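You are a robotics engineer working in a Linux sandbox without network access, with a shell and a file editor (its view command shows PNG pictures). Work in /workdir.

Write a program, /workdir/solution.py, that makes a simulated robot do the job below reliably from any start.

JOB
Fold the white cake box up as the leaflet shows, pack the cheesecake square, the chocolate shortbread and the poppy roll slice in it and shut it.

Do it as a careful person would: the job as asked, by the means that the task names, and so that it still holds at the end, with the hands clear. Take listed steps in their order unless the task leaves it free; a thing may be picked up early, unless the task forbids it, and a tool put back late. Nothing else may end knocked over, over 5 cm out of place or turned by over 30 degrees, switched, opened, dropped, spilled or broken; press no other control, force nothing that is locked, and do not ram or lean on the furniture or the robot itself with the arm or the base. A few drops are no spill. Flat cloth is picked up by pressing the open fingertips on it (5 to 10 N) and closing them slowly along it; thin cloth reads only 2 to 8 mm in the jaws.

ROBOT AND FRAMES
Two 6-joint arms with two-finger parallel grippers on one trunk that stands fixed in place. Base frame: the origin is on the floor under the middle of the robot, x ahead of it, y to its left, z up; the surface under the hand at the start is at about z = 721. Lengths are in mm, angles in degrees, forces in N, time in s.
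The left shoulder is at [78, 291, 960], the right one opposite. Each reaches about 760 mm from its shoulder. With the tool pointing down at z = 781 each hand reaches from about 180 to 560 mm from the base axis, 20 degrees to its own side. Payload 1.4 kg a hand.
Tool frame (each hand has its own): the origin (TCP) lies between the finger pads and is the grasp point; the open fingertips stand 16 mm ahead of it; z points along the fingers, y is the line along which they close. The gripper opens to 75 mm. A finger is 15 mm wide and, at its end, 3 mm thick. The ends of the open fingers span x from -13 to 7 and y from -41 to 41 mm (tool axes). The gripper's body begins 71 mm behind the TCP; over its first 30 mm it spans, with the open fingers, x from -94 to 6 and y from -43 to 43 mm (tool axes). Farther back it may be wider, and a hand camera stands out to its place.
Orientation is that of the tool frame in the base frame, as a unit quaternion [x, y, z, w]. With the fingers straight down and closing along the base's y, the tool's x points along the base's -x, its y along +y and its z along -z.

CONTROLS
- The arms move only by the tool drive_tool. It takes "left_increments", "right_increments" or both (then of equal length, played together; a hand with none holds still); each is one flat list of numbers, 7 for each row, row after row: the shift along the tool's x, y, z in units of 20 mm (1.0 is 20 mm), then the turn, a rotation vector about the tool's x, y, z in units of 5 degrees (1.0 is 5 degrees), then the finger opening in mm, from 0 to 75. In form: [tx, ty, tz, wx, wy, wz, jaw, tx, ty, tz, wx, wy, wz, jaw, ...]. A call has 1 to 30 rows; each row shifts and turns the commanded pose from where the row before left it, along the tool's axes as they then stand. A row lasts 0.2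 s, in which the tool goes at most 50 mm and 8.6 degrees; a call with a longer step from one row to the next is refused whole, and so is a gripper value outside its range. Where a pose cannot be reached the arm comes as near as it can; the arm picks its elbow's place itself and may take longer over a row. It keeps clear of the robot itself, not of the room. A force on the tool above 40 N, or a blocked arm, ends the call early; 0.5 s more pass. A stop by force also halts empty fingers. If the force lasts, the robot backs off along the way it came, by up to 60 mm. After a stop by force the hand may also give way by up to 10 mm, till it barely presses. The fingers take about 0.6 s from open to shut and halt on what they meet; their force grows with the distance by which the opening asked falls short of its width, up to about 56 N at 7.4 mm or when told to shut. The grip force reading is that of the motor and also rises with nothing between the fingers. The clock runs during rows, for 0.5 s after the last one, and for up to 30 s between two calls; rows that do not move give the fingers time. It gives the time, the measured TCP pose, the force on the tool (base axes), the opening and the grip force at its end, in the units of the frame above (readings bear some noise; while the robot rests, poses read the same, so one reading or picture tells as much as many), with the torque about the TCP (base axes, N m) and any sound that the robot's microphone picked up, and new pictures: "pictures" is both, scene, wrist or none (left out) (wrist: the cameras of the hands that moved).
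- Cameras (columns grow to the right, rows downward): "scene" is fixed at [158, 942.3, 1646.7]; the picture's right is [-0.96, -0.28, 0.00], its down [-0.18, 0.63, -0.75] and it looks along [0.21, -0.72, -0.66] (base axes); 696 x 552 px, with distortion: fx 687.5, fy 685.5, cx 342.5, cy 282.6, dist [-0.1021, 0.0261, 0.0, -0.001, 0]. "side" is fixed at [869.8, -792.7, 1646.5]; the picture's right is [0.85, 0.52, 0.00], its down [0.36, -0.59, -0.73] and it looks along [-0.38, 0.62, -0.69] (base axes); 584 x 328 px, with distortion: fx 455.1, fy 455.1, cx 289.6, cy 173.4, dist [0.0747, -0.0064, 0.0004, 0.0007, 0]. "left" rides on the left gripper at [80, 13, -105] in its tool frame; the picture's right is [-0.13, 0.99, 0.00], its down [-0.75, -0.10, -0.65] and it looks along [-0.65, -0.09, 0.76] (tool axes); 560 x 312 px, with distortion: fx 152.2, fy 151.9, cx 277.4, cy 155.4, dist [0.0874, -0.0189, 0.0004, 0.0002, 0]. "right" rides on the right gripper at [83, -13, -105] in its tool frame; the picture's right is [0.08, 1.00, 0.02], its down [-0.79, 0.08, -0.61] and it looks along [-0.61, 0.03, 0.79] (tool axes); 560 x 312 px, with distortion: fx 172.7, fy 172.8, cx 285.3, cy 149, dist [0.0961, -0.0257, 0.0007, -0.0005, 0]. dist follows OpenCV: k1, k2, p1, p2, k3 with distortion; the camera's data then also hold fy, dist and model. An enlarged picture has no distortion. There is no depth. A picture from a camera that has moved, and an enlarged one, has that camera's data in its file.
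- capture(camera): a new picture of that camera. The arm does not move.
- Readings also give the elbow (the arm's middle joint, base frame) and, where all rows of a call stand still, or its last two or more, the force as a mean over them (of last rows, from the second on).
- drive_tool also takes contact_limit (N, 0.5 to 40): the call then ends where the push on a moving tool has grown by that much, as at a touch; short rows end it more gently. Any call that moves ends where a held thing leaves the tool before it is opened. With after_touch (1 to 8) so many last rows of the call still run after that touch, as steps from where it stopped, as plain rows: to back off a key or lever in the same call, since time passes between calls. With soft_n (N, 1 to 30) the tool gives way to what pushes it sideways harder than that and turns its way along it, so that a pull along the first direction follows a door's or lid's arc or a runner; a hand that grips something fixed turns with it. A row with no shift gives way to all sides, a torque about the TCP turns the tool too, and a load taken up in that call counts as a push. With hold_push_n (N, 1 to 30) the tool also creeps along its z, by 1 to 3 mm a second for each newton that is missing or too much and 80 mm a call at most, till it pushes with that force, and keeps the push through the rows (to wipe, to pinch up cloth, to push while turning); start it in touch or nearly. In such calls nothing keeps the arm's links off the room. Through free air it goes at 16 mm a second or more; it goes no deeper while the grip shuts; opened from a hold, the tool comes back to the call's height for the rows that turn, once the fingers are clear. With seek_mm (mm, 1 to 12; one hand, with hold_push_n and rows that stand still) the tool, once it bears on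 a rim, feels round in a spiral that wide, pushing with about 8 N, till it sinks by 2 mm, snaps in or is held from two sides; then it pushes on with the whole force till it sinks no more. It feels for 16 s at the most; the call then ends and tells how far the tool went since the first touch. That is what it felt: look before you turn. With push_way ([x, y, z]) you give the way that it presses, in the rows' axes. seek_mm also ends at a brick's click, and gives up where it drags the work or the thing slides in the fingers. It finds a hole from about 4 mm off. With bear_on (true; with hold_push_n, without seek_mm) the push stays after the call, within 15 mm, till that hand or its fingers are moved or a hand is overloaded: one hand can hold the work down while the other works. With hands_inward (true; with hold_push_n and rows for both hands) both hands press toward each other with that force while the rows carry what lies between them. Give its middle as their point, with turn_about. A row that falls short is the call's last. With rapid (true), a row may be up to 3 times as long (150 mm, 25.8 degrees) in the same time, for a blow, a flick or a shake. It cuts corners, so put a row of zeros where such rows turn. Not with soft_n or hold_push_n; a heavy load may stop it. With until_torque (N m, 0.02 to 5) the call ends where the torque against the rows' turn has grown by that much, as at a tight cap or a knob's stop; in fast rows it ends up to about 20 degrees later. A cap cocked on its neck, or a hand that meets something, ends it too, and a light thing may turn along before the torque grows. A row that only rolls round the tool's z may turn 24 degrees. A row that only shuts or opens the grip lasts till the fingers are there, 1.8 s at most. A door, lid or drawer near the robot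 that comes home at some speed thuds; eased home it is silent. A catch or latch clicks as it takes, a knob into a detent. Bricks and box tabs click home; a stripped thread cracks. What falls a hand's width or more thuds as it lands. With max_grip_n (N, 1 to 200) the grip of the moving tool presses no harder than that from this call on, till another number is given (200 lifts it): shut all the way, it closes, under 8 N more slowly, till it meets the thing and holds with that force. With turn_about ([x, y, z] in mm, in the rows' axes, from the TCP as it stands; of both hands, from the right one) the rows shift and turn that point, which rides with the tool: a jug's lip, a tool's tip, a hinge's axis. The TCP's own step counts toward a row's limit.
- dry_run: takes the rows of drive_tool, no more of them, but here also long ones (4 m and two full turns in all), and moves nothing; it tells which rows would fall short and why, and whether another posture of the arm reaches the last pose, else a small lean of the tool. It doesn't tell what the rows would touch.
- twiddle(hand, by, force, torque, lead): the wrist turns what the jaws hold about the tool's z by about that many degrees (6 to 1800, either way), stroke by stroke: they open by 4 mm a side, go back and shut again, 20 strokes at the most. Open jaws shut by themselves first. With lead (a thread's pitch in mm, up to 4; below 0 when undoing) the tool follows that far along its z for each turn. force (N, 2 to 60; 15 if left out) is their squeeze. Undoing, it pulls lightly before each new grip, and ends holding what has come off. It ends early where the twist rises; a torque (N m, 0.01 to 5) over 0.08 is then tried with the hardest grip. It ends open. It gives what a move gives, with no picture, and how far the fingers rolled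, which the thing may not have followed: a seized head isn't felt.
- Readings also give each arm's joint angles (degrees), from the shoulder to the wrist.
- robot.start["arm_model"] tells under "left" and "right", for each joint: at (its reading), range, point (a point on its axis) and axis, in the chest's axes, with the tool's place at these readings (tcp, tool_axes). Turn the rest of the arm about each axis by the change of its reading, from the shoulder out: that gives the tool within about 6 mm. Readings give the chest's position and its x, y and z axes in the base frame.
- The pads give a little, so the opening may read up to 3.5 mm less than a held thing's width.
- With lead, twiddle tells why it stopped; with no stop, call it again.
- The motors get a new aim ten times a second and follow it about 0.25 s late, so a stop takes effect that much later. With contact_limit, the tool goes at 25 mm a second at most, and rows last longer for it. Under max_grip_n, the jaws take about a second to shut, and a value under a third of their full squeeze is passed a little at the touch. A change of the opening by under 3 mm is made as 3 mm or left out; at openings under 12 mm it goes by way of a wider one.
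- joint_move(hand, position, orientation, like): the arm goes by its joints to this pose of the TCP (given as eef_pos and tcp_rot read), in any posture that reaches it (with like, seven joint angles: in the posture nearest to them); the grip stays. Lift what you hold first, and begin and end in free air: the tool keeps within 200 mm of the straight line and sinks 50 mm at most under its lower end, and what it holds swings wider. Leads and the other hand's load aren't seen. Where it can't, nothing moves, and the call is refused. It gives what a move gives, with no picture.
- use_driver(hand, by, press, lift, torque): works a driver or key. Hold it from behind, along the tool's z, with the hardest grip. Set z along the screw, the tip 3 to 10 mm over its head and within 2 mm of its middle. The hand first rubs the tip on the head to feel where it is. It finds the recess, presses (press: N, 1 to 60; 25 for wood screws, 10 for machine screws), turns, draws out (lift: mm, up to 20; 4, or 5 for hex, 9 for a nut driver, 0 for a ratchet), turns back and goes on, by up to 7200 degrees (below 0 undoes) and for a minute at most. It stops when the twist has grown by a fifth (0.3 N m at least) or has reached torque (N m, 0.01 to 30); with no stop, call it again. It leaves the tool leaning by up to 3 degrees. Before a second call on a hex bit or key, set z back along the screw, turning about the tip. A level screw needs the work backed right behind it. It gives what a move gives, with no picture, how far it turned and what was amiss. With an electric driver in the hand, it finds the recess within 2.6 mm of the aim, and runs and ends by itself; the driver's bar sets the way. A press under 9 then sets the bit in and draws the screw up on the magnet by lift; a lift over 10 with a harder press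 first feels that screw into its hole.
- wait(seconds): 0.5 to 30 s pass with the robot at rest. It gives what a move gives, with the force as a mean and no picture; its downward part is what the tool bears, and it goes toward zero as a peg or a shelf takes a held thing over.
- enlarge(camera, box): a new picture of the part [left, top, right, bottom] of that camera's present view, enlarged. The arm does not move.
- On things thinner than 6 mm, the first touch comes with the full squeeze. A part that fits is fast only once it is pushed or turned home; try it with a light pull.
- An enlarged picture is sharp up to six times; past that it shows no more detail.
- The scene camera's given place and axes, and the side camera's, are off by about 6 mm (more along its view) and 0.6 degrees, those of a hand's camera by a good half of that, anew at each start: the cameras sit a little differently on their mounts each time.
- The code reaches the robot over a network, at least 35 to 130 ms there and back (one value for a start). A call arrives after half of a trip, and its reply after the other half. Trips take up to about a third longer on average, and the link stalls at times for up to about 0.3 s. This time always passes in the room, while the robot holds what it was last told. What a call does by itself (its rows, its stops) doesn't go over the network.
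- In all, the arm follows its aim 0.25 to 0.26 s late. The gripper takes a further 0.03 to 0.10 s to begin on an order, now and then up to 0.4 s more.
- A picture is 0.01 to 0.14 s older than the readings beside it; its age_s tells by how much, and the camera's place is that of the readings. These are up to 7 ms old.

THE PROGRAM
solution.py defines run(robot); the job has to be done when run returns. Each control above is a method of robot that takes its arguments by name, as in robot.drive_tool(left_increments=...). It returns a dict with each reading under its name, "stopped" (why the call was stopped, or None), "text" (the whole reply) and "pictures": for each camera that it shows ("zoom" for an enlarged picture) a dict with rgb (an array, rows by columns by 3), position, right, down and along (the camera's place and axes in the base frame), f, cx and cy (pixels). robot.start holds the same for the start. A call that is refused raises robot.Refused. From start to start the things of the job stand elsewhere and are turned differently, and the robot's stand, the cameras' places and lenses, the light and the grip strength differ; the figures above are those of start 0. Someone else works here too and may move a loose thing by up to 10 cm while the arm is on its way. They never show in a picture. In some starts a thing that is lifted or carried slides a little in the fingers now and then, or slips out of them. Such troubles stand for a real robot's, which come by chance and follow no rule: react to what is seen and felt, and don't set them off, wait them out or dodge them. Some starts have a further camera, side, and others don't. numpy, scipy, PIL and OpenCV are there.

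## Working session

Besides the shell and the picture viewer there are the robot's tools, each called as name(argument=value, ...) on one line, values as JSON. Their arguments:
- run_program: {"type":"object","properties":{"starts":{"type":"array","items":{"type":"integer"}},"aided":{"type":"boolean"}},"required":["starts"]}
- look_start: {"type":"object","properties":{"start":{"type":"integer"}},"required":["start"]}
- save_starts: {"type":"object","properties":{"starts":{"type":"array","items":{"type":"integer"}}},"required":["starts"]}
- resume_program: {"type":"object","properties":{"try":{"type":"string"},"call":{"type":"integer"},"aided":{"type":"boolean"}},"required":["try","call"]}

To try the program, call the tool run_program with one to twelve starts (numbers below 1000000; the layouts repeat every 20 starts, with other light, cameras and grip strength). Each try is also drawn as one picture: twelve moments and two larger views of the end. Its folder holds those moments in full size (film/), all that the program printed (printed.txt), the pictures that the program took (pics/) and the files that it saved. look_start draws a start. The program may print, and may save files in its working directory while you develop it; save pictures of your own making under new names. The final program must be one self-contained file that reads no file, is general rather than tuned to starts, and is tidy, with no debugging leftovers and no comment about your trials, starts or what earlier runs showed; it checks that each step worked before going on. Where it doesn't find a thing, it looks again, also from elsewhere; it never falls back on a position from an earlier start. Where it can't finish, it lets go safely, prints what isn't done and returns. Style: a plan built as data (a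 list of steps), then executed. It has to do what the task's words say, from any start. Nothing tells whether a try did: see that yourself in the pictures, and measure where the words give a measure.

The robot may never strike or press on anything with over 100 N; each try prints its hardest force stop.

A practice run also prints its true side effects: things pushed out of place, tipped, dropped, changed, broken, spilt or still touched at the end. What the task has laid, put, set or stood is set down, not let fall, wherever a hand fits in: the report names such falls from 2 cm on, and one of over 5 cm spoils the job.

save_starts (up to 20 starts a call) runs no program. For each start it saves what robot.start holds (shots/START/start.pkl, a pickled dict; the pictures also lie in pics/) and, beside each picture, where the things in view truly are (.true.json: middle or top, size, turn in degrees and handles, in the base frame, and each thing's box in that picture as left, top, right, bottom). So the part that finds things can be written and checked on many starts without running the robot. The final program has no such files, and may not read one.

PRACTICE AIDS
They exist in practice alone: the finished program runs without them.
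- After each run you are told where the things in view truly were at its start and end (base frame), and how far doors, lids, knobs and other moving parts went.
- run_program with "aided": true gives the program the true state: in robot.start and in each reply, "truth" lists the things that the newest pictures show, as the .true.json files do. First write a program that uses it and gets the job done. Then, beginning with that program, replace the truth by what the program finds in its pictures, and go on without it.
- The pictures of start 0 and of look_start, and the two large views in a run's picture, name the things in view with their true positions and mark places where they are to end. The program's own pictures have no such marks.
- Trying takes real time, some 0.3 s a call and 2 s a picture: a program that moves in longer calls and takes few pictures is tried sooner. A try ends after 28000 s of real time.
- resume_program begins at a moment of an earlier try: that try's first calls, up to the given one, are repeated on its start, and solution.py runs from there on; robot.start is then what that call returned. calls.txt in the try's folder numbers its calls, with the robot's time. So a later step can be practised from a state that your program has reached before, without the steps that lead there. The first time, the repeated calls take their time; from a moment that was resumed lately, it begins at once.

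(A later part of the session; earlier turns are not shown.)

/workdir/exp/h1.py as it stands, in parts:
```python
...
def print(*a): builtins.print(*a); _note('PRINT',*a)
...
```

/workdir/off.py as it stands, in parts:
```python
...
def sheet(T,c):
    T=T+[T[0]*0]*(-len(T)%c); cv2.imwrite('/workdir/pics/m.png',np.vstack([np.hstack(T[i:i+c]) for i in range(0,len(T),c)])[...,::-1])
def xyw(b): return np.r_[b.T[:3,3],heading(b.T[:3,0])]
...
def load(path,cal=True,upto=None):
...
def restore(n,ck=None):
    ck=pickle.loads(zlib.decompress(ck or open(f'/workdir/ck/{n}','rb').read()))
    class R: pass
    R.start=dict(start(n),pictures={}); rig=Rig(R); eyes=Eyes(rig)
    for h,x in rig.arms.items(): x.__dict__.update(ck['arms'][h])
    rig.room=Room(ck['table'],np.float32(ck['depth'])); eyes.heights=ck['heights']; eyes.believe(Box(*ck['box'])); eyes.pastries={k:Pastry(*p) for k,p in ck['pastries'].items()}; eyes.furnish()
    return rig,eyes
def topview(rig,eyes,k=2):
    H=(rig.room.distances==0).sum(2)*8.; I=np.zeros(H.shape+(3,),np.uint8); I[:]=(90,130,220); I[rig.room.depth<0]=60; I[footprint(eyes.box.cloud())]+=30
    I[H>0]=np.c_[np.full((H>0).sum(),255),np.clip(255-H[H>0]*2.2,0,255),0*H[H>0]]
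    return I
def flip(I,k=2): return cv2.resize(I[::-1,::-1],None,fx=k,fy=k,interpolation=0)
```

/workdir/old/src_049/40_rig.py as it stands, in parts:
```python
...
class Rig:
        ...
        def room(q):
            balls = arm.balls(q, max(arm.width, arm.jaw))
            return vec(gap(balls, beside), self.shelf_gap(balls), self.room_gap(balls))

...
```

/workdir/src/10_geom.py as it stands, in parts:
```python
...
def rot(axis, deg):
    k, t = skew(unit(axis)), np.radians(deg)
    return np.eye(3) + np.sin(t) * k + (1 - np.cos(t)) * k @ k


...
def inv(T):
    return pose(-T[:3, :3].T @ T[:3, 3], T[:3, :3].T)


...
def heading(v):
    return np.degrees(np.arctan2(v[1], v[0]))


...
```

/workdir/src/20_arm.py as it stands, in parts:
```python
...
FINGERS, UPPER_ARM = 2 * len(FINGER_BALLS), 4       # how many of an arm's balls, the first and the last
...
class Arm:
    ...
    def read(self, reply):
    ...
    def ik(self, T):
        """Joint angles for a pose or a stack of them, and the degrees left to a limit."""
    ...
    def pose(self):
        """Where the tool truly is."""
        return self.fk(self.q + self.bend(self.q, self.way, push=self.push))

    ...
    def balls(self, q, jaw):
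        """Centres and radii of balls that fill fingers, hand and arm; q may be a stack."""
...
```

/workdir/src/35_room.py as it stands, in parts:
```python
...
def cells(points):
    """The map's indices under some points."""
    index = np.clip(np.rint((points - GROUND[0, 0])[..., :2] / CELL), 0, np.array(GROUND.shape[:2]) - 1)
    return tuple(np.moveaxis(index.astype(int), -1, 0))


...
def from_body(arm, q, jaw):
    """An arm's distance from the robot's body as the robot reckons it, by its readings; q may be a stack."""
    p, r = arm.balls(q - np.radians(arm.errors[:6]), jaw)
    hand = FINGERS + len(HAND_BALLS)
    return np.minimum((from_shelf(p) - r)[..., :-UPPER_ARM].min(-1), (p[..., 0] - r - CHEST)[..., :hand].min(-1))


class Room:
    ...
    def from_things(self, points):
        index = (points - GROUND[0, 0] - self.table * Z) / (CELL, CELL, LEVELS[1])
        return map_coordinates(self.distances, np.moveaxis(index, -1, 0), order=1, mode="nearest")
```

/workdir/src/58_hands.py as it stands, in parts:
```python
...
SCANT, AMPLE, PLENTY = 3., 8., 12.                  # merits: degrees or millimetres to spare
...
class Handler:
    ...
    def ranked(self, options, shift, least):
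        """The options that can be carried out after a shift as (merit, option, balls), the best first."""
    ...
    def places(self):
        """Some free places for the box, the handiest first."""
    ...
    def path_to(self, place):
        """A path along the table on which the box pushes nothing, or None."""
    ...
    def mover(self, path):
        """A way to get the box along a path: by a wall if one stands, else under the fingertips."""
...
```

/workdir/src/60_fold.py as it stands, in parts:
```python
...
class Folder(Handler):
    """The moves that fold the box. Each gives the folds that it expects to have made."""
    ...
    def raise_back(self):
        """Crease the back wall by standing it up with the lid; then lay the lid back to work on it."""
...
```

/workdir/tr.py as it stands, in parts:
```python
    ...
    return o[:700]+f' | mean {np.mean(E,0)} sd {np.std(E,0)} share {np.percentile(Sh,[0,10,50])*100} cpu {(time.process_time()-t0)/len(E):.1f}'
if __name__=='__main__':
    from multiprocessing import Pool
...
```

run_program(starts=[80,82,88,89,90,93], aided=true)

```text
start 80: the program ran to its end; ended at 1176 s after 729 calls; force stops 0; side effects: none; picture: runs/060_start80/film.png
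truly, at the start (base frame, mm): white cake box middle [351.0, 98.0, 722.0], turned 177.0 degrees; cheesecake square middle [565.0, 123.0, 735.0], turned -146.0 degrees; white cake box inside top [351.0, 97.0, 723.0], turned 177.0 degrees; chocolate shortbread middle [541.0, -19.0, 734.0], turned 62.0 degrees; poppy roll slice middle [508.0, -118.0, 733.0], turned -67.0 degrees; white cake box lid middle [340.0, -129.0, 722.0], turned to 0.0 degrees (shut 90.0, open 0.0); white cake box left lid wing middle [443.0, -138.0, 722.0], turned to 0.0 degrees (shut 90.0, open 0.0); white cake box lid flap middle [334.0, -237.0, 722.0], turned to 0.0 degrees (shut 90.0, open 0.0); white cake box back wall middle [345.0, -18.0, 722.0], turned to -0.0 degrees (shut 90.0, open 0.0); white cake box right lid wing middle [236.0, -128.0, 722.0], turned to 0.0 degrees (shut 90.0, open 0.0); white cake box front wall middle [357.0, 214.0, 722.0], turned to -0.0 degrees (shut 90.0, open 0.0); white cake box left back ear middle [457.0, -22.0, 722.0], turned to 0.0 degrees (shut 90.0, open 0.0); white cake box wall top middle [358.0, 242.0, 722.0], turned to -0.0 degrees (shut 90.0, open 0.0); white cake box inner wall middle [360.0, 270.0, 722.0], turned to -0.0 degrees (shut 90.0, open 0.0); white cake box right front ear middle [245.0, 220.0, 722.0], turned to -0.0 degrees (shut 90.0, open 0.0); white cake box left front ear middle [469.0, 209.0, 722.0], turned to -0.0 degrees (shut 90.0, open 0.0)
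truly, at the end (base frame, mm): white cake box middle [366.0, 135.0, 722.0], turned 179.0 degrees; cheesecake square middle [402.0, 101.0, 735.0], turned -95.0 degrees; white cake box inside top [366.0, 133.0, 723.0], turned 179.0 degrees; chocolate shortbread middle [332.0, 103.0, 734.0], turned 89.0 degrees; poppy roll slice middle [365.0, 164.0, 733.0], turned 7.0 degrees; white cake box right front ear middle [311.0, 223.0, 748.0], turned to 89.6 degrees (shut 90.0, open 0.0); white cake box wall top middle [367.0, 222.0, 774.0], turned to 88.2 degrees (shut 90.0, open 0.0); white cake box front wall middle [367.0, 224.0, 748.0], turned to 89.5 degrees (shut 90.0, open 0.0); white cake box lid flap middle [367.0, 216.0, 752.0], turned to 87.5 degrees (shut 90.0, open 0.0); white cake box inner wall middle [367.0, 219.0, 749.0], turned to 91.0 degrees (shut 90.0, open 0.0); fork middle [133.0, -510.0, 768.0], turned -11.0 degrees; white cake box right lid wing middle [287.0, 134.0, 754.0], turned to 98.3 degrees (shut 90.0, open 0.0); white cake box right side middle [280.0, 136.0, 748.0], turned to 90.6 degrees (shut 90.0, open 0.0); white cake box left front ear middle [423.0, 221.0, 748.0], turned to 89.6 degrees (shut 90.0, open 0.0); white cake box lid middle [366.0, 129.0, 774.0], turned to 92.4 degrees (shut 90.0, open 0.0); white cake box left lid wing middle [446.0, 132.0, 754.0], turned to 97.8 degrees (shut 90.0, open 0.0)
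truly, parts that move: white cake box lid turns from 90 (shut) to 0 (open) degrees: 0 at the start, -3 to 92.4 on the way, 92.4 at the end; white cake box left lid wing turns from 90 (shut) to 0 (open) degrees: 0 at the start, 0 to 166.8 on the way, 97.8 at the end; white cake box lid flap turns from 90 (shut) to 0 (open) degrees: 0 at the start, 0 to 121.6 on the way, 87.5 at the end; white cake box back wall turns from 90 (shut) to 0 (open) degrees: -0 at the start, -6.2 to 90.5 on the way, 87.7 at the end; white cake box right lid wing turns from 90 (shut) to 0 (open) degrees: 0 at the start, 0 to 167.9 on the way, 98.3 at the end; white cake box front wall turns from 90 (shut) to 0 (open) degrees: -0 at the start, -0 to 90.5 on the way, 89.5 at the end; white cake box left back ear turns from 90 (shut) to 0 (open) degrees: 0 at the start, -29.2 to 156.6 on the way, 89.5 at the end; white cake box wall top turns from 90 (shut) to 0 (open) degrees: -0 at the start, -0 to 101.5 on the way, 88.2 at the end
The box is folded, packed and shut.

start 82: the program ran to its end; ended at 876 s after 585 calls; force stops 0; side effects: cb cheesecake was dropped, not set down; picture: runs/060_start82/film.png
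truly, at the start (base frame, mm): white cake box middle [308.0, 171.0, 714.0], turned -174.0 degrees; cheesecake square middle [480.0, 250.0, 727.0], turned 11.0 degrees; white cake box inside top [308.0, 169.0, 715.0], turned -174.0 degrees; chocolate shortbread middle [465.0, 411.0, 722.0], turned 90.0 degrees; poppy roll slice middle [507.0, 70.0, 725.0], turned -1.0 degrees; white cake box back wall middle [319.0, 55.0, 714.0], turned to -0.0 degrees (shut 90.0, open 0.0); white cake box right back ear middle [208.0, 45.0, 714.0], turned to 0.0 degrees (shut 90.0, open 0.0); white cake box lid middle [330.0, -56.0, 714.0], turned to 0.0 degrees (shut 90.0, open 0.0); white cake box right lid wing middle [228.0, -70.0, 714.0], turned to 0.0 degrees (shut 90.0, open 0.0); white cake box left back ear middle [430.0, 67.0, 714.0], turned to 0.0 degrees (shut 90.0, open 0.0); white cake box right side middle [196.0, 160.0, 714.0], turned to 0.0 degrees (shut 90.0, open 0.0); white cake box left lid wing middle [434.0, -50.0, 714.0], turned to 0.0 degrees (shut 90.0, open 0.0); white cake box lid flap middle [341.0, -163.0, 714.0], turned to 0.0 degrees (shut 90.0, open 0.0); white cake box wall top middle [294.0, 314.0, 714.0], turned to -0.0 degrees (shut 90.0, open 0.0); white cake box inner wall middle [291.0, 342.0, 714.0], turned to -0.0 degrees (shut 90.0, open 0.0); white cake box front wall middle [297.0, 286.0, 714.0], turned to -0.0 degrees (shut 90.0, open 0.0)
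truly, at the end (base frame, mm): white cake box middle [373.0, 122.0, 714.0], turned -173.0 degrees; cheesecake square middle [385.0, 54.0, 727.0], turned 169.0 degrees; white cake box inside top [373.0, 121.0, 715.0], turned -173.0 degrees; chocolate shortbread middle [430.0, 565.0, 722.0], turned 111.0 degrees; poppy roll slice middle [384.0, 482.0, 723.0], turned 56.0 degrees; fork middle [351.0, -408.0, 759.0], turned 13.0 degrees; white cake box wall top middle [362.0, 209.0, 766.0], turned to 86.7 degrees (shut 90.0, open 0.0); white cake box front wall middle [362.0, 211.0, 740.0], turned to 89.5 degrees (shut 90.0, open 0.0); white cake box inner wall middle [363.0, 206.0, 740.0], turned to 92.5 degrees (shut 90.0, open 0.0); white cake box left front ear middle [418.0, 215.0, 739.0], turned to 89.6 degrees (shut 90.0, open 0.0); white cake box lid flap middle [413.0, -211.0, 714.0], turned to -0.0 degrees (shut 90.0, open 0.0); white cake box right side middle [287.0, 112.0, 740.0], turned to 89.1 degrees (shut 90.0, open 0.0); white cake box right lid wing middle [298.0, -120.0, 714.0], turned to 1.3 degrees (shut 90.0, open 0.0); boiled egg half middle [435.0, -571.0, 769.0], turned -165.0 degrees; white cake box lid middle [400.0, -104.0, 714.0], turned to -0.0 degrees (shut 90.0, open 0.0); white cake box left side middle [458.0, 132.0, 740.0], turned to 91.1 degrees (shut 90.0, open 0.0)
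truly, parts that move: white cake box back wall turns from 90 (shut) to 0 (open) degrees: -0 at the start, -5.9 to 0.5 on the way, 0 at the end; white cake box right back ear turns from 90 (shut) to 0 (open) degrees: 0 at the start, -14.2 to 158.9 on the way, 84 at the end; white cake box lid turns from 90 (shut) to 0 (open) degrees: 0 at the start, -1.6 to 5 on the way, -0 at the end; white cake box right lid wing turns from 90 (shut) to 0 (open) degrees: 0 at the start, 0 to 1.4 on the way, 1.3 at the end; white cake box left back ear turns from 90 (shut) to 0 (open) degrees: 0 at the start, -17.5 to 159.7 on the way, 90 at the end; white cake box right side turns from 90 (shut) to 0 (open) degrees: 0 at the start, 0 to 147.4 on the way, 89.1 at the end; white cake box left lid wing turns from 90 (shut) to 0 (open) degrees: 0 at the start, 0 to 0.2 on the way, 0.2 at the end; white cake box lid flap turns from 90 (shut) to 0 (open) degrees: 0 at the start, 0 to 0 on the way, -0 at the end
Trouble on trying to raise the back wall and the lid: there is no room for it
Trouble on trying to raise the back wall and the lid: there is no room for it
Trouble on trying to raise the back wall and the lid: there is no room for it
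Trouble on trying to raise the back wall and the lid: there is no room for it
Trouble on trying to raise the back wall and the lid: there is no room for it
Stopped, since 5 tries to raise the back wall and the lid have failed. Not done: raise the back wall and the lid; prise the far wing off the table; stand the far wing up; crease the far wing square; prise the near wing off the table; stand the near wing up; crease the near wing square; prise the flap off the table; stand the flap up; pack the cheesecake square; pack the chocolate shortbread; pack the poppy roll slice; shut the lid

start 88: the program ran to its end; ended at 1165 s after 737 calls; force stops 1, the hardest at 40 N; side effects: none; picture: runs/060_start88/film.png
truly, at the start (base frame, mm): white cake box middle [427.0, 169.0, 712.0], turned 149.0 degrees; cheesecake square middle [642.0, 137.0, 725.0], turned -83.0 degrees; white cake box inside top [426.0, 168.0, 713.0], turned 149.0 degrees; chocolate shortbread middle [577.0, -158.0, 722.0], turned 84.0 degrees; poppy roll slice middle [635.0, -17.0, 723.0], turned -151.0 degrees; fork middle [270.0, -498.0, 757.0], turned -7.0 degrees; white cake box right back ear middle [272.0, 129.0, 712.0], turned to 0.0 degrees (shut 90.0, open 0.0); white cake box back wall middle [367.0, 70.0, 712.0], turned to -0.0 degrees (shut 90.0, open 0.0); white cake box right side middle [331.0, 227.0, 712.0], turned to 0.0 degrees (shut 90.0, open 0.0); white cake box right lid wing middle [218.0, 25.0, 712.0], turned to 0.0 degrees (shut 90.0, open 0.0); white cake box lid middle [309.0, -26.0, 712.0], turned to 0.0 degrees (shut 90.0, open 0.0); white cake box left back ear middle [463.0, 13.0, 712.0], turned to 0.0 degrees (shut 90.0, open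 0.0); boiled egg half middle [293.0, -680.0, 767.0], turned 175.0 degrees; white cake box right front ear middle [392.0, 326.0, 712.0], turned to -0.0 degrees (shut 90.0, open 0.0); white cake box left side middle [523.0, 111.0, 712.0], turned to -0.0 degrees (shut 90.0, open 0.0); white cake box front wall middle [487.0, 268.0, 712.0], turned to -0.0 degrees (shut 90.0, open 0.0)
truly, at the end (base frame, mm): white cake box middle [364.0, 171.0, 712.0], turned -177.0 degrees; cheesecake square middle [405.0, 141.0, 725.0], turned -89.0 degrees; white cake box inside top [364.0, 169.0, 713.0], turned -177.0 degrees; chocolate shortbread middle [335.0, 125.0, 724.0], turned 97.0 degrees; poppy roll slice middle [357.0, 205.0, 723.0], turned -63.0 degrees; white cake box wall top middle [359.0, 258.0, 764.0], turned to 88.3 degrees (shut 90.0, open 0.0); white cake box right front ear middle [303.0, 255.0, 737.0], turned to 89.6 degrees (shut 90.0, open 0.0); white cake box lid flap middle [359.0, 252.0, 746.0], turned to 88.5 degrees (shut 90.0, open 0.0); white cake box front wall middle [359.0, 260.0, 738.0], turned to 89.5 degrees (shut 90.0, open 0.0); white cake box inner wall middle [359.0, 255.0, 739.0], turned to 90.9 degrees (shut 90.0, open 0.0); fork middle [270.0, -498.0, 757.0], turned -7.0 degrees; white cake box right lid wing middle [284.0, 165.0, 745.0], turned to 98.2 degrees (shut 90.0, open 0.0); white cake box right side middle [278.0, 166.0, 738.0], turned to 90.9 degrees (shut 90.0, open 0.0); white cake box left front ear middle [415.0, 261.0, 737.0], turned to 89.6 degrees (shut 90.0, open 0.0); white cake box lid middle [364.0, 165.0, 766.0], turned to 91.1 degrees (shut 90.0, open 0.0); white cake box left lid wing middle [443.0, 173.0, 745.0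], turned to 98.2 degrees (shut 90.0, open 0.0)
truly, parts that move: white cake box right back ear turns from 90 (shut) to 0 (open) degrees: 0 at the start, -27.8 to 158.7 on the way, 89.5 at the end; white cake box back wall turns from 90 (shut) to 0 (open) degrees: -0 at the start, -5.5 to 90.5 on the way, 87.6 at the end; white cake box right side turns from 90 (shut) to 0 (open) degrees: 0 at the start, 0 to 153 on the way, 90.9 at the end; white cake box right lid wing turns from 90 (shut) to 0 (open) degrees: 0 at the start, 0 to 167.9 on the way, 98.2 at the end; white cake box lid turns from 90 (shut) to 0 (open) degrees: 0 at the start, -3 to 91.1 on the way, 91.1 at the end; white cake box left back ear turns from 90 (shut) to 0 (open) degrees: 0 at the start, -26.9 to 160.3 on the way, 89.5 at the end; white cake box right front ear turns from 90 (shut) to 0 (open) degrees: -0 at the start, -27.5 to 159.4 on the way, 89.6 at the end; white cake box left side turns from 90 (shut) to 0 (open) degrees: -0 at the start, -0 to 151.9 on the way, 90.9 at the end
Trouble on trying to stand the far side up: stopped in row 8 (left hand): the force on the tool passed its limit at 40 N (the readings are from after the stop); the commanded pose is now the measured one
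The box is folded, packed and shut.

start 89: the program ran to its end; ended at 1293 s after 847 calls; force stops 0; side effects: none; picture: runs/060_start89/film.png
truly, at the start (base frame, mm): white cake box middle [313.0, 30.0, 724.0], turned -163.0 degrees; cheesecake square middle [511.0, -47.0, 736.0], turned -121.0 degrees; white cake box inside top [313.0, 29.0, 725.0], turned -163.0 degrees; chocolate shortbread middle [483.0, 66.0, 736.0], turned -83.0 degrees; poppy roll slice middle [454.0, 216.0, 736.0], turned -22.0 degrees; white cake box back wall middle [347.0, -80.0, 724.0], turned to -0.0 degrees (shut 90.0, open 0.0); white cake box left front ear middle [385.0, 174.0, 724.0], turned to -0.0 degrees (shut 90.0, open 0.0); white cake box wall top middle [270.0, 168.0, 724.0], turned to -0.0 degrees (shut 90.0, open 0.0); white cake box inner wall middle [262.0, 194.0, 724.0], turned to -0.0 degrees (shut 90.0, open 0.0); white cake box right back ear middle [240.0, -113.0, 724.0], turned to 0.0 degrees (shut 90.0, open 0.0); white cake box front wall middle [278.0, 141.0, 724.0], turned to -0.0 degrees (shut 90.0, open 0.0); white cake box lid middle [380.0, -187.0, 724.0], turned to 0.0 degrees (shut 90.0, open 0.0); white cake box right side middle [206.0, -3.0, 724.0], turned to -0.0 degrees (shut 90.0, open 0.0); white cake box left back ear middle [453.0, -47.0, 724.0], turned to -0.0 degrees (shut 90.0, open 0.0); white cake box right lid wing middle [283.0, -222.0, 724.0], turned to 0.0 degrees (shut 90.0, open 0.0); white cake box left side middle [420.0, 63.0, 724.0], turned to -0.0 degrees (shut 90.0, open 0.0)
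truly, at the end (base frame, mm): white cake box middle [324.0, 176.0, 724.0], turned -174.0 degrees; cheesecake square middle [362.0, 137.0, 736.0], turned -173.0 degrees; white cake box inside top [324.0, 175.0, 725.0], turned -174.0 degrees; chocolate shortbread middle [292.0, 134.0, 736.0], turned -82.0 degrees; poppy roll slice middle [314.0, 207.0, 736.0], turned -109.0 degrees; white cake box wall top middle [315.0, 263.0, 776.0], turned to 88.2 degrees (shut 90.0, open 0.0); white cake box right front ear middle [259.0, 257.0, 750.0], turned to 89.6 degrees (shut 90.0, open 0.0); white cake box front wall middle [315.0, 265.0, 750.0], turned to 89.5 degrees (shut 90.0, open 0.0); white cake box lid flap middle [316.0, 257.0, 753.0], turned to 87.1 degrees (shut 90.0, open 0.0); white cake box inner wall middle [316.0, 260.0, 751.0], turned to 91.0 degrees (shut 90.0, open 0.0); white cake box left front ear middle [371.0, 269.0, 750.0], turned to 89.6 degrees (shut 90.0, open 0.0); white cake box lid middle [325.0, 170.0, 775.0], turned to 92.8 degrees (shut 90.0, open 0.0); white cake box right lid wing middle [245.0, 166.0, 755.0], turned to 98.9 degrees (shut 90.0, open 0.0); white cake box right side middle [238.0, 167.0, 750.0], turned to 89.6 degrees (shut 90.0, open 0.0); fork middle [367.0, -502.0, 769.0], turned 29.0 degrees; white cake box left lid wing middle [403.0, 182.0, 755.0], turned to 98.1 degrees (shut 90.0, open 0.0)
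truly, parts that move: white cake box back wall turns from 90 (shut) to 0 (open) degrees: -0 at the start, -17.3 to 90.5 on the way, 87.7 at the end; white cake box left front ear turns from 90 (shut) to 0 (open) degrees: -0 at the start, -25.5 to 159.7 on the way, 89.6 at the end; white cake box wall top turns from 90 (shut) to 0 (open) degrees: -0 at the start, -0 to 102.4 on the way, 88.2 at the end; white cake box inner wall turns from 90 (shut) to 0 (open) degrees: -0 at the start, -0 to 108.3 on the way, 91 at the end; white cake box right back ear turns from 90 (shut) to 0 (open) degrees: 0 at the start, -18.8 to 159.3 on the way, 89.5 at the end; white cake box front wall turns from 90 (shut) to 0 (open) degrees: -0 at the start, -0 to 90.5 on the way, 89.5 at the end; white cake box lid turns from 90 (shut) to 0 (open) degrees: 0 at the start, -1.7 to 92.8 on the way, 92.8 at the end; white cake box right side turns from 90 (shut) to 0 (open) degrees: -0 at the start, -0 to 148.9 on the way, 89.6 at the end
Trouble on trying to prise the far side off the table: out of reach
The box is folded, packed and shut.

start 90: the program ran to its end; ended at 1082 s after 684 calls; force stops 0; side effects: none; picture: runs/060_start90/film.png
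truly, at the start (base frame, mm): white cake box middle [365.0, 168.0, 718.0], turned 164.0 degrees; cheesecake square middle [557.0, 148.0, 729.0], turned -171.0 degrees; white cake box inside top [364.0, 167.0, 719.0], turned 164.0 degrees; chocolate shortbread middle [514.0, -57.0, 730.0], turned -109.0 degrees; poppy roll slice middle [434.0, -184.0, 729.0], turned 0.0 degrees; folded daffodil napkin middle [464.0, -571.0, 832.0], turned 45.0 degrees; tall glass middle [528.0, -611.0, 825.0], turned 165.0 degrees; white cake box right side middle [257.0, 199.0, 718.0], turned to 0.0 degrees (shut 90.0, open 0.0); white cake box front wall middle [397.0, 279.0, 718.0], turned to -0.0 degrees (shut 90.0, open 0.0); white cake box right front ear middle [290.0, 311.0, 718.0], turned to -0.0 degrees (shut 90.0, open 0.0); white cake box wall top middle [405.0, 306.0, 718.0], turned to -0.0 degrees (shut 90.0, open 0.0); white cake box inner wall middle [413.0, 333.0, 718.0], turned to -0.0 degrees (shut 90.0, open 0.0); white cake box right back ear middle [225.0, 89.0, 718.0], turned to 0.0 degrees (shut 90.0, open 0.0); white cake box back wall middle [332.0, 57.0, 718.0], turned to -0.0 degrees (shut 90.0, open 0.0); white cake box left side middle [472.0, 136.0, 718.0], turned to 0.0 degrees (shut 90.0, open 0.0); white cake box left front ear middle [505.0, 248.0, 718.0], turned to -0.0 degrees (shut 90.0, open 0.0)
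truly, at the end (base frame, mm): white cake box middle [395.0, 133.0, 718.0], turned 169.0 degrees; cheesecake square middle [422.0, 90.0, 730.0], turned 168.0 degrees; white cake box inside top [395.0, 131.0, 719.0], turned 169.0 degrees; chocolate shortbread middle [357.0, 105.0, 730.0], turned -102.0 degrees; poppy roll slice middle [396.0, 161.0, 730.0], turned 41.0 degrees; white cake box right front ear middle [357.0, 230.0, 744.0], turned to 89.6 degrees (shut 90.0, open 0.0); white cake box wall top middle [413.0, 218.0, 770.0], turned to 87.6 degrees (shut 90.0, open 0.0); white cake box right side middle [311.0, 150.0, 744.0], turned to 90.2 degrees (shut 90.0, open 0.0); white cake box right lid wing middle [317.0, 147.0, 750.0], turned to 97.3 degrees (shut 90.0, open 0.0); fork middle [77.0, -498.0, 764.0], turned -15.0 degrees; white cake box front wall middle [413.0, 221.0, 744.0], turned to 89.5 degrees (shut 90.0, open 0.0); white cake box lid flap middle [411.0, 212.0, 748.0], turned to 87.4 degrees (shut 90.0, open 0.0); white cake box inner wall middle [412.0, 216.0, 745.0], turned to 91.6 degrees (shut 90.0, open 0.0); white cake box lid middle [394.0, 127.0, 770.0], turned to 92.4 degrees (shut 90.0, open 0.0); white cake box left front ear middle [468.0, 207.0, 744.0], turned to 89.6 degrees (shut 90.0, open 0.0); folded daffodil napkin middle [464.0, -571.0, 832.0], turned 45.0 degrees
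truly, parts that move: white cake box right side turns from 90 (shut) to 0 (open) degrees: 0 at the start, 0 to 151.7 on the way, 90.2 at the end; white cake box front wall turns from 90 (shut) to 0 (open) degrees: -0 at the start, -0.1 to 90.4 on the way, 89.5 at the end; white cake box right front ear turns from 90 (shut) to 0 (open) degrees: -0 at the start, -25.5 to 160 on the way, 89.6 at the end; white cake box wall top turns from 90 (shut) to 0 (open) degrees: -0 at the start, -0 to 100.8 on the way, 87.6 at the end; white cake box inner wall turns from 90 (shut) to 0 (open) degrees: -0 at the start, -0 to 108.7 on the way, 91.6 at the end; white cake box right back ear turns from 90 (shut) to 0 (open) degrees: 0 at the start, -26 to 159.3 on the way, 89.5 at the end; white cake box back wall turns from 90 (shut) to 0 (open) degrees: -0 at the start, -20.6 to 90.5 on the way, 87.7 at the end; white cake box left side turns from 90 (shut) to 0 (open) degrees: 0 at the start, 0 to 150.2 on the way, 90.6 at the end
The box is folded, packed and shut.

start 93: the program ran to its end; ended at 1275 s after 773 calls; force stops 0; side effects: none; picture: runs/060_start93/film.png
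truly, at the start (base frame, mm): white cake box middle [345.0, 120.0, 721.0], turned 155.0 degrees; cheesecake square middle [375.0, -227.0, 733.0], turned -51.0 degrees; white cake box inside top [344.0, 119.0, 722.0], turned 155.0 degrees; chocolate shortbread middle [541.0, -11.0, 733.0], turned -112.0 degrees; poppy roll slice middle [590.0, 154.0, 731.0], turned -14.0 degrees; white cake box left lid wing middle [340.0, -134.0, 721.0], turned to 0.0 degrees (shut 90.0, open 0.0); white cake box lid middle [248.0, -87.0, 721.0], turned to 0.0 degrees (shut 90.0, open 0.0); white cake box left back ear middle [397.0, -32.0, 721.0], turned to 0.0 degrees (shut 90.0, open 0.0); white cake box back wall middle [296.0, 15.0, 721.0], turned to -0.0 degrees (shut 90.0, open 0.0); white cake box lid flap middle [203.0, -184.0, 721.0], turned to 0.0 degrees (shut 90.0, open 0.0); white cake box right lid wing middle [153.0, -46.0, 721.0], turned to 0.0 degrees (shut 90.0, open 0.0); white cake box right back ear middle [195.0, 63.0, 721.0], turned to 0.0 degrees (shut 90.0, open 0.0); white cake box left side middle [446.0, 72.0, 721.0], turned to -0.0 degrees (shut 90.0, open 0.0); white cake box right side middle [244.0, 167.0, 721.0], turned to 0.0 degrees (shut 90.0, open 0.0); white cake box front wall middle [394.0, 224.0, 721.0], turned to -0.0 degrees (shut 90.0, open 0.0); white cake box right front ear middle [293.0, 273.0, 721.0], turned to -0.0 degrees (shut 90.0, open 0.0)
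truly, at the end (base frame, mm): white cake box middle [370.0, 141.0, 721.0], turned -178.0 degrees; white cake box inside top [370.0, 140.0, 722.0], turned -178.0 degrees; poppy roll slice middle [365.0, 168.0, 733.0], turned -54.0 degrees; white cake box right front ear middle [311.0, 227.0, 747.0], turned to 89.6 degrees (shut 90.0, open 0.0); white cake box wall top middle [367.0, 229.0, 774.0], turned to 88.0 degrees (shut 90.0, open 0.0); white cake box front wall middle [367.0, 231.0, 748.0], turned to 89.5 degrees (shut 90.0, open 0.0); white cake box lid flap middle [368.0, 222.0, 752.0], turned to 87.8 degrees (shut 90.0, open 0.0); white cake box inner wall middle [368.0, 226.0, 748.0], turned to 91.2 degrees (shut 90.0, open 0.0); fork middle [115.0, -506.0, 767.0], turned -14.0 degrees; white cake box left front ear middle [424.0, 230.0, 747.0], turned to 89.6 degrees (shut 90.0, open 0.0); white cake box right lid wing middle [290.0, 137.0, 753.0], turned to 97.8 degrees (shut 90.0, open 0.0); white cake box right side middle [284.0, 139.0, 748.0], turned to 89.8 degrees (shut 90.0, open 0.0); white cake box lid middle [370.0, 136.0, 774.0], turned to 92.0 degrees (shut 90.0, open 0.0); white cake box left lid wing middle [450.0, 142.0, 753.0], turned to 96.3 degrees (shut 90.0, open 0.0); white cake box left side middle [456.0, 144.0, 748.0], turned to 89.9 degrees (shut 90.0, open 0.0); white cake box right back ear middle [314.0, 52.0, 747.0], turned to 89.5 degrees (shut 90.0, open 0.0)
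truly, parts that move: white cake box left lid wing turns from 90 (shut) to 0 (open) degrees: 0 at the start, 0 to 164.5 on the way, 96.3 at the end; white cake box lid turns from 90 (shut) to 0 (open) degrees: 0 at the start, -2.9 to 92 on the way, 92 at the end; white cake box left back ear turns from 90 (shut) to 0 (open) degrees: 0 at the start, -23.2 to 159.5 on the way, 89.5 at the end; white cake box back wall turns from 90 (shut) to 0 (open) degrees: -0 at the start, -2.5 to 90.5 on the way, 87.7 at the end; white cake box lid flap turns from 90 (shut) to 0 (open) degrees: 0 at the start, 0 to 120.8 on the way, 87.8 at the end; white cake box right lid wing turns from 90 (shut) to 0 (open) degrees: 0 at the start, 0 to 167 on the way, 97.8 at the end; white cake box right back ear turns from 90 (shut) to 0 (open) degrees: 0 at the start, -18.2 to 160.3 on the way, 89.5 at the end; white cake box left side turns from 90 (shut) to 0 (open) degrees: -0 at the start, -0 to 150.6 on the way, 89.9 at the end
The box is folded, packed and shut.
```

```bash
cd /workdir && cp -r src old/src_060; ./lg 060_start82 | sed 's/fe[FN]-[0-9] *//g; s/#[0-9]* | //g; s/PRINT Trouble on trying to//; s/; commanded pose is now measured one//g' | cut -c1-420 | tail -12
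```

```text
#271 roll front wall over ears [(L (180 0)) (R (near side -15 0.8 1))] #311 box[369,123,714]y6t0 sF=89 sN=92 feF=90 feN=90 fw=90 wt=81 iw=98 |feF+4 feN+4 wt-13 iw-20
#311 roll front wall over ears [(L (180 0)) (R (near side -15 0.8 1))] #316 |feF+4 feN+4 wt-13 iw-20 #351 box[370,124,714]y6t0 wt=84 iw=95 wN=1 |[0.9 3.2 0.1]feF+4 feN+4 wt-10 iw-26
#351 roll front wall over ears [(L (180 0)) (R (near side -15 0.8 1))] #356 |wt-10 iw-26 #391 box[368,123,714]y6t0 wt=86 iw=93 |[1.9 2.4 0.7]wt-10 iw-26
#391 roll front wall over ears [(L (180 0)) (R (near side -15 0.8 1))] #396 |wt-10 iw-26 #431 box[369,123,714]y7t0 wt=87 iw=92 |[1.6 2.6 0. ]
#431 turn far back ear in merit 10.7 [(L (14 174 1 4)) (R ((-45 -290) 160 -45))] #451 box[373,123,714]y6t0 sF=91 beF=94 bw=-1 |
#451 turn near back ear in merit 8.1 [(R (14 -12 1 4)) (L (front wall 15 0 1))] #471 box[373,124,714]y7t0 sN=91 beF=93 beN=93 bw=0 |
#471 raise back wall and lid  raise back wall and lid: there is no room for it #474 |[ 1.2 2.1 -0.2] aside cheesecake square L [380. 480. 715.5] #479 |[-2.7 1.8 -0.1] inspect 83.3 [0.9 0.7 0. ] -9.2 50.4 gone [cheesecake square] gone [cheesecake square] #506 box[373,122,714]y7t0 sN=89 beF=90 beN=84 chee[4,-69,13] |[2.1 1.6 0.1]beN+6 gone [cheesecake square] found cheesecake square [376.2 51.2 715.5] #511 |beN+6
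#511 raise back wall and lid  raise back wall and lid: there is no room for it #514 |beN+6 aside poppy roll slice L [380. 480. 715.5] #518 |beN+6 inspect 66.7 [-1.9 0.2 0. ] 0 49.3 #538 |beN+5 #543 |beN+5
#543 raise back wall and lid  raise back wall and lid: there is no room for it #546 |beN+5 aside chocolate shortbread L [420. 560. 715.5] #550 |beN+5 inspect 93.8 [-4.4 2.6 0. ] -0.2 51 #569 |beN+5 #574 |beN+5
#574 raise back wall and lid  raise back wall and lid: there is no room for it #579 |beN+5
#579 raise back wall and lid  raise back wall and lid: there is no room for it #584 |beN+5 PRINT Stopped since 5 tries to raise back wall and lid have failed. Not done: raise back wall and lid; prise far wing table; stand far wing up; crease far wing square; prise near wing table; stand nea
END 585 box[373,122,714]y7t0 sF=91 sN=89 feF=90 feN=90 beF=90 beN=84 fw=90 wt=87 iw=92 wN=1 chee[4,-69,13] t876
```

View /workdir/runs/060_start82/film.png

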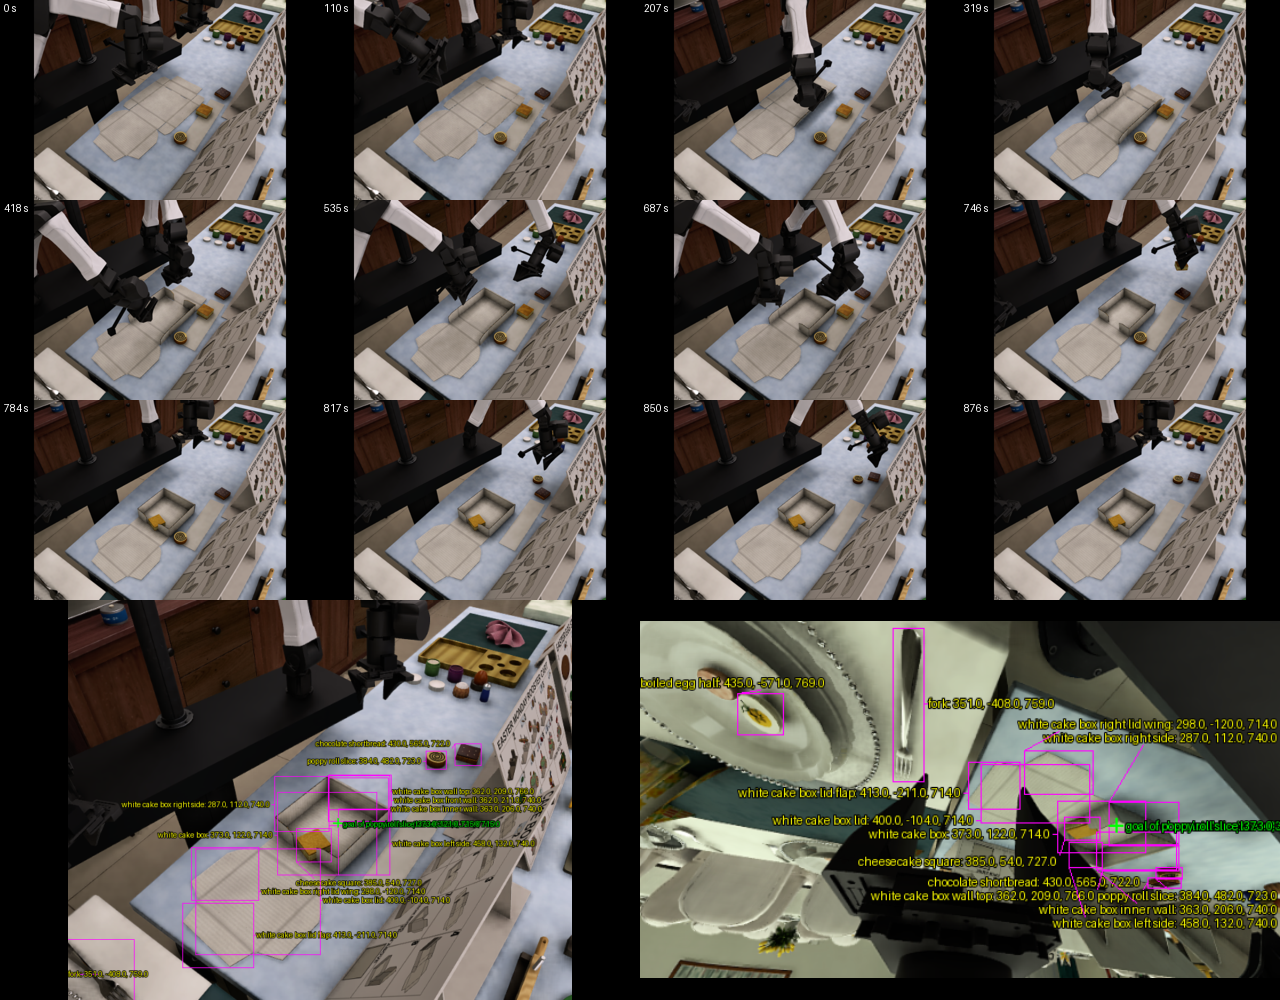

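```bash
cd /workdir && ./lg 060_start82 479 506 t | sed 's/fe[FN]-[0-9] *//g'| cut -c1-130; cat > t2.py <<'E'
from off import *
d=pickle.load(open('runs/060_start82/d.pkl','rb'))
class Stop(Exception): pass
I=[]
for c in (471,574):
    rig,eyes=restore(2,d['cks'][c]); F=Folder(rig,eyes); print(xyw(eyes.box)); I+=[flip(topview(rig,eyes))]
    def arrange(rate,moves=3):
        lists,swept,origin=rate.args
        print('here',[[(round(m,1),o.hand,o.detail) for m,o,_ in F.ranked(l,np.eye(4),-30)[:2]] for l in lists])
        P=F.places(); R=[(rate(p,-10)[0],p) for p in P]; print(len(P))
        for m,p in sorted(R,key=by_merit)[::-1][:6]: pa=F.path_to(p); print(round(m,1),p[:2,3],round(heading(p[:3,0])),bool(pa),bool(pa and F.mover(pa)))
        raise Stop
    F.arrange=arrange
    try: F.raise_back()
    except Stop: pass
sheet(I,2)
E
python3 t2.py | sed 's/np.float64//g'
```

```text
060_start82 #479 |[-2.7 1.8 -0.1] inspect 83.3 [0.9 0.7 0. ] -9.2 50.4
#481 l[129 113 35] e[2 0 -0] w75
#482 l[128 113 36] e[1 1 0] w75
#483 l[129 113 7] e[1 1 0] w75
#484 l[129 113 8] e[2 0 1] w48.1 g3
#485 l[58 355 91] e[-1 -0 -4] w48 g3
#486 l[57 357 92] e[-2 2 -3] w48 g4
#487 l[57 354 95] e[-1 -1 -0] w48 g3
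#491 l[59 356 9] e[3 -0 2] w42.8 g8
#492 l[59 356 9] e[3 0 2] w52.9
#493 l[54 354 89] e[-1 -1 -6] w53.1 g2 gone [cheesecake square]
#497 l[-79 230 186] e[1 2 -3] w53.1 g2
#498 r[-95 -182 212] e[0 1 -2] w75
#500 r[-154 -448 187] e[0 0 -2] w75
#502 l[-78 -42 215] e[2 2 1] w74.8 box[373,122,714]y7t0 sN=89 beF=90 beN=84 chee[4,-69,13]
#504 l[-79 230 189] e[1 1 -1] w74.8 gone [cheesecake square] #506 box[373,122,714]y7t0 sN=89 beF=90 beN=84 chee[4,-69,13] |[2.1 1.
[364.7 122.4 715.3   6.1]
here [[((-9.7), 'right', (180, -15)), ((-10.2), 'right', (180, 0))], [((11.3), 'left', ('front wall', -15, 0, 1)), ((11.3), 'left', ('front wall', -42, 0, 1))]]
143
-4.8 [320.   98.6] 18 True True
-5.5 [338.7 264.1] -3 True True
-6.0 [365.3 114.2] 12 True True
-6.9 [271.3 263.2] 11 True True
-6.9 [304.1 125.6] 22 True True
-7.6 [332.6 128.5] 14 True True
[364.3 118.9 715.3   6.5]
here [[((-8.0), 'right', (180, -15)), ((-8.7), 'right', (180, 0))], [((11.3), 'left', ('front wall', -15, 0, 1)), ((11.3), 'left', ('front wall', -42, 0, 1))]]
145
-4.4 [351.4 107.8] 15 True True
-4.6 [359.6 111.2] 14 True True
-5.0 [337.7 130.7] 19 True True
-5.5 [358.4 141. ] 15 True True
-6.0 [358.8 160.4] 11 True True
-6.0 [361.3 114. ] 11 True True
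```

View /workdir/pics/m.png

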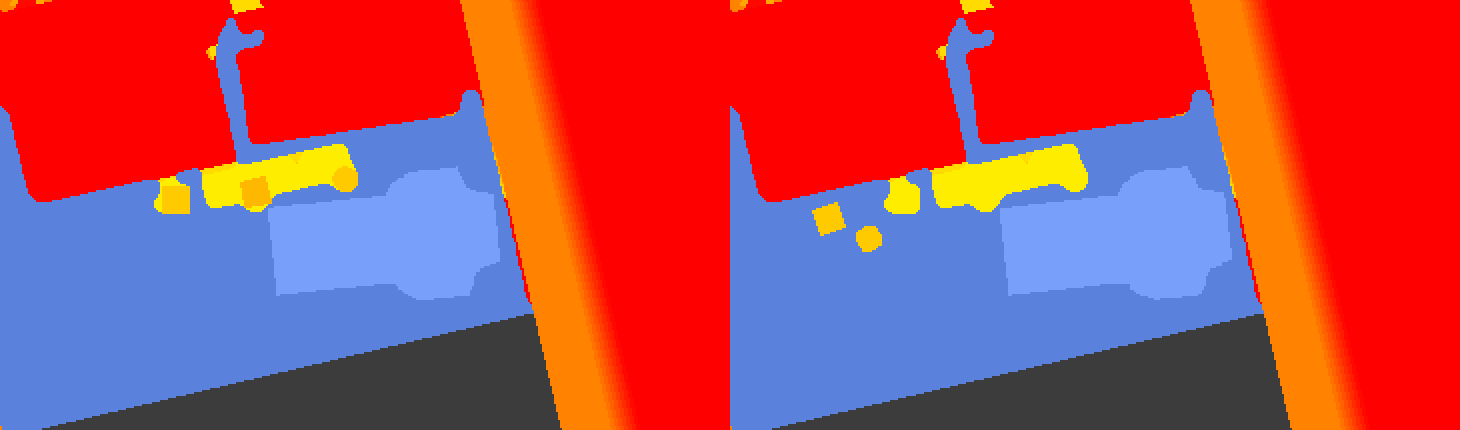

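```bash
cd /workdir && cat > t3.py <<'E'
from off import *
def why(F,o,shift):
    arm=F.rig.arms[o.hand]; room=F.rig.room; q,sp=arm.ik(shift@np.array(o.poses)); p,r=arm.balls(q,o.jaw)
    over=p[...,2]-r-room.table; over[...,:FINGERS]=np.where(over<4,room.depth[cells(p)],PLENTY)[...,:FINGERS]
    th=5+(room.from_things(p)-r)/2; b=from_body(arm,q,o.jaw); k=sp.argmin()
    return f"{o.hand} {o.detail} spare {sp.min():.1f}@{k}/{len(sp)} q{np.degrees(q[k]).round()} over {over.min():.1f}@{np.unravel_index(over.argmin(),over.shape)} things {th.min():.1f}@{np.unravel_index(th.argmin(),th.shape)} body {b.min():.1f}@{b.argmin()}".replace('np.int64','')
class Stop(Exception): pass
if __name__=='__main__':
    d=pickle.load(open('runs/060_start82/d.pkl','rb'))
    rig,eyes=restore(2,d['cks'][471]); F=Folder(rig,eyes); print(rig.arms['right'].errors[:6],np.degrees(rig.arms['right'].low),np.degrees(rig.arms['right'].high))
    def arrange(rate,moves=3):
        lists,swept,origin=rate.args
        for x,y,w in ((340,230,5),(340,170,10),(320,200,15)):
            T=pose([x,y,origin[2,3]],rot(Z,w)); print(x,y,w,rate(T,-20)[0])
            for m,o,_ in F.ranked(lists[0],T@inv(origin),-30)[:2]: print('  ',why(F,o,T@inv(origin)))
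        raise Stop
    F.arrange=arrange
    try: F.raise_back()
    except Stop: pass
E
python3 t3.py; python3 - <<'E'
import re,glob
for f in sorted(glob.glob('/workdir/runs/0[56][0689]_*/log.txt')):
    t=open(f).read(); o=[]
    for part in re.split(r'inspect ',t)[1:]:
        w=part.split('\n')[0].split()[-1]; part=re.split(r'\n#\d+ [a-z]',part)[0]
        g=[(float(a),int(b)) for a,b in re.findall(r'w([\d.]+) g(\d+)',part) if 30<float(a)<65]
        if g: o.append(f"{w}:{g[0][0]:.0f}/{g[0][1]}>{g[-1][0]:.0f}/{max(b for a,b in g[1:]) if g[1:] else ''}")
    if o: print(f.split('/')[-2],*o)
E
```

```text
[-0.5  0.3 -1.1  3.1  0.  -3.7] [-148.  -88.    2.  -88.    2. -118.] [173. 118. 175.  88. 178. 118.]
340 230 5 -13.492093231257433
   right (180, -30) spare 16.6@11/21 q[ 59.  39.  60.  48. 104.  56.] over 12.0@((0), (0)) things -13.5@((1), (31)) body 34.1@20
   right (180, 0) spare -13.7@11/21 q[51. 60. 22. 83. 76. 48.] over 12.0@((0), (0)) things -14.0@((1), (41)) body 84.4@20
340 170 10 -13.090897354281278
   right (180, 0) spare -2.4@11/21 q[47. 59. 22. 87. 74. 38.] over 12.0@((0), (0)) things -13.1@((4), (31)) body 109.2@20
   right (180, -15) spare 14.9@11/21 q[50. 38. 58. 60. 85. 43.] over 12.0@((0), (0)) things -13.2@((4), (31)) body 83.0@20
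320 200 15 -9.577235147542412
   right (180, 0) spare -9.6@11/21 q[50. 60. 22. 87. 74. 37.] over 12.0@((0), (0)) things -8.0@((2), (41)) body 107.2@11
   right (180, -30) spare 27.5@11/21 q[57. 30. 74. 41. 97. 45.] over 12.0@((0), (0)) things -11.1@((2), (36)) body 61.3@20
056_start35 -2.3:49/3>45/4 -0.4:45/4>42/4 -0.0:49/13>46/3
056_start37 1.5:48/12>42/4 -1.6:50/2>46/4 0.0:49/9>47/2
056_start39 -0.4:50/9>49/3 3.7:47/7>42/4 0.0:50/3>47/4
058_start62 53.1:49/2>44/7 52.9:50/5>46/6 50.5:48/7>43/4
058_start65 53.3:50/12>48/3 54.5:47/4>47/4 47.2:47/2>42/5
059_start69 47.6:46/5>42/6 50.6:51/11>48/4 53.9:50/2>50/3
059_start71 53.1:51/2>47/5 47.3:48/10>42/4 48.6:48/4>44/3
059_start72 48.2:47/2>44/4 51.3:48/5>47/4 49.3:49/11>49/ 49.1:49/13>43/5
059_start74 49.9:49/2>49/ 49.9:46/2>46/3 54.1:50/3>50/3 50.2:48/3>48/3 53.8:51/2>48/4
059_start76 49.1:48/3>44/5 50.8:49/4>49/3 53.0:51/3>47/5
059_start85 53.1:47/5>47/6 46.9:47/8>42/5 57.4:52/2>48/6
060_start80 49.0:43/4>43/5 50.5:47/3>47/3 50.1:49/4>45/3
060_start82 50.4:48/3>53/8 49.3:47/8>43/5 51.0:49/3>49/2
060_start88 46.1:46/3>43/3 47.8:47/2>45/3 52.1:50/3>46/4
060_start89 47.7:47/9>42/5 51.2:49/8>48/3 54.3:51/6>47/4
060_start90 50.8:49/2>46/5 47.8:47/2>44/4 49.6:49/2>45/4
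060_start93 46.8:41/4>41/5 46.5:46/5>42/4 51.9:47/3>47/4
```

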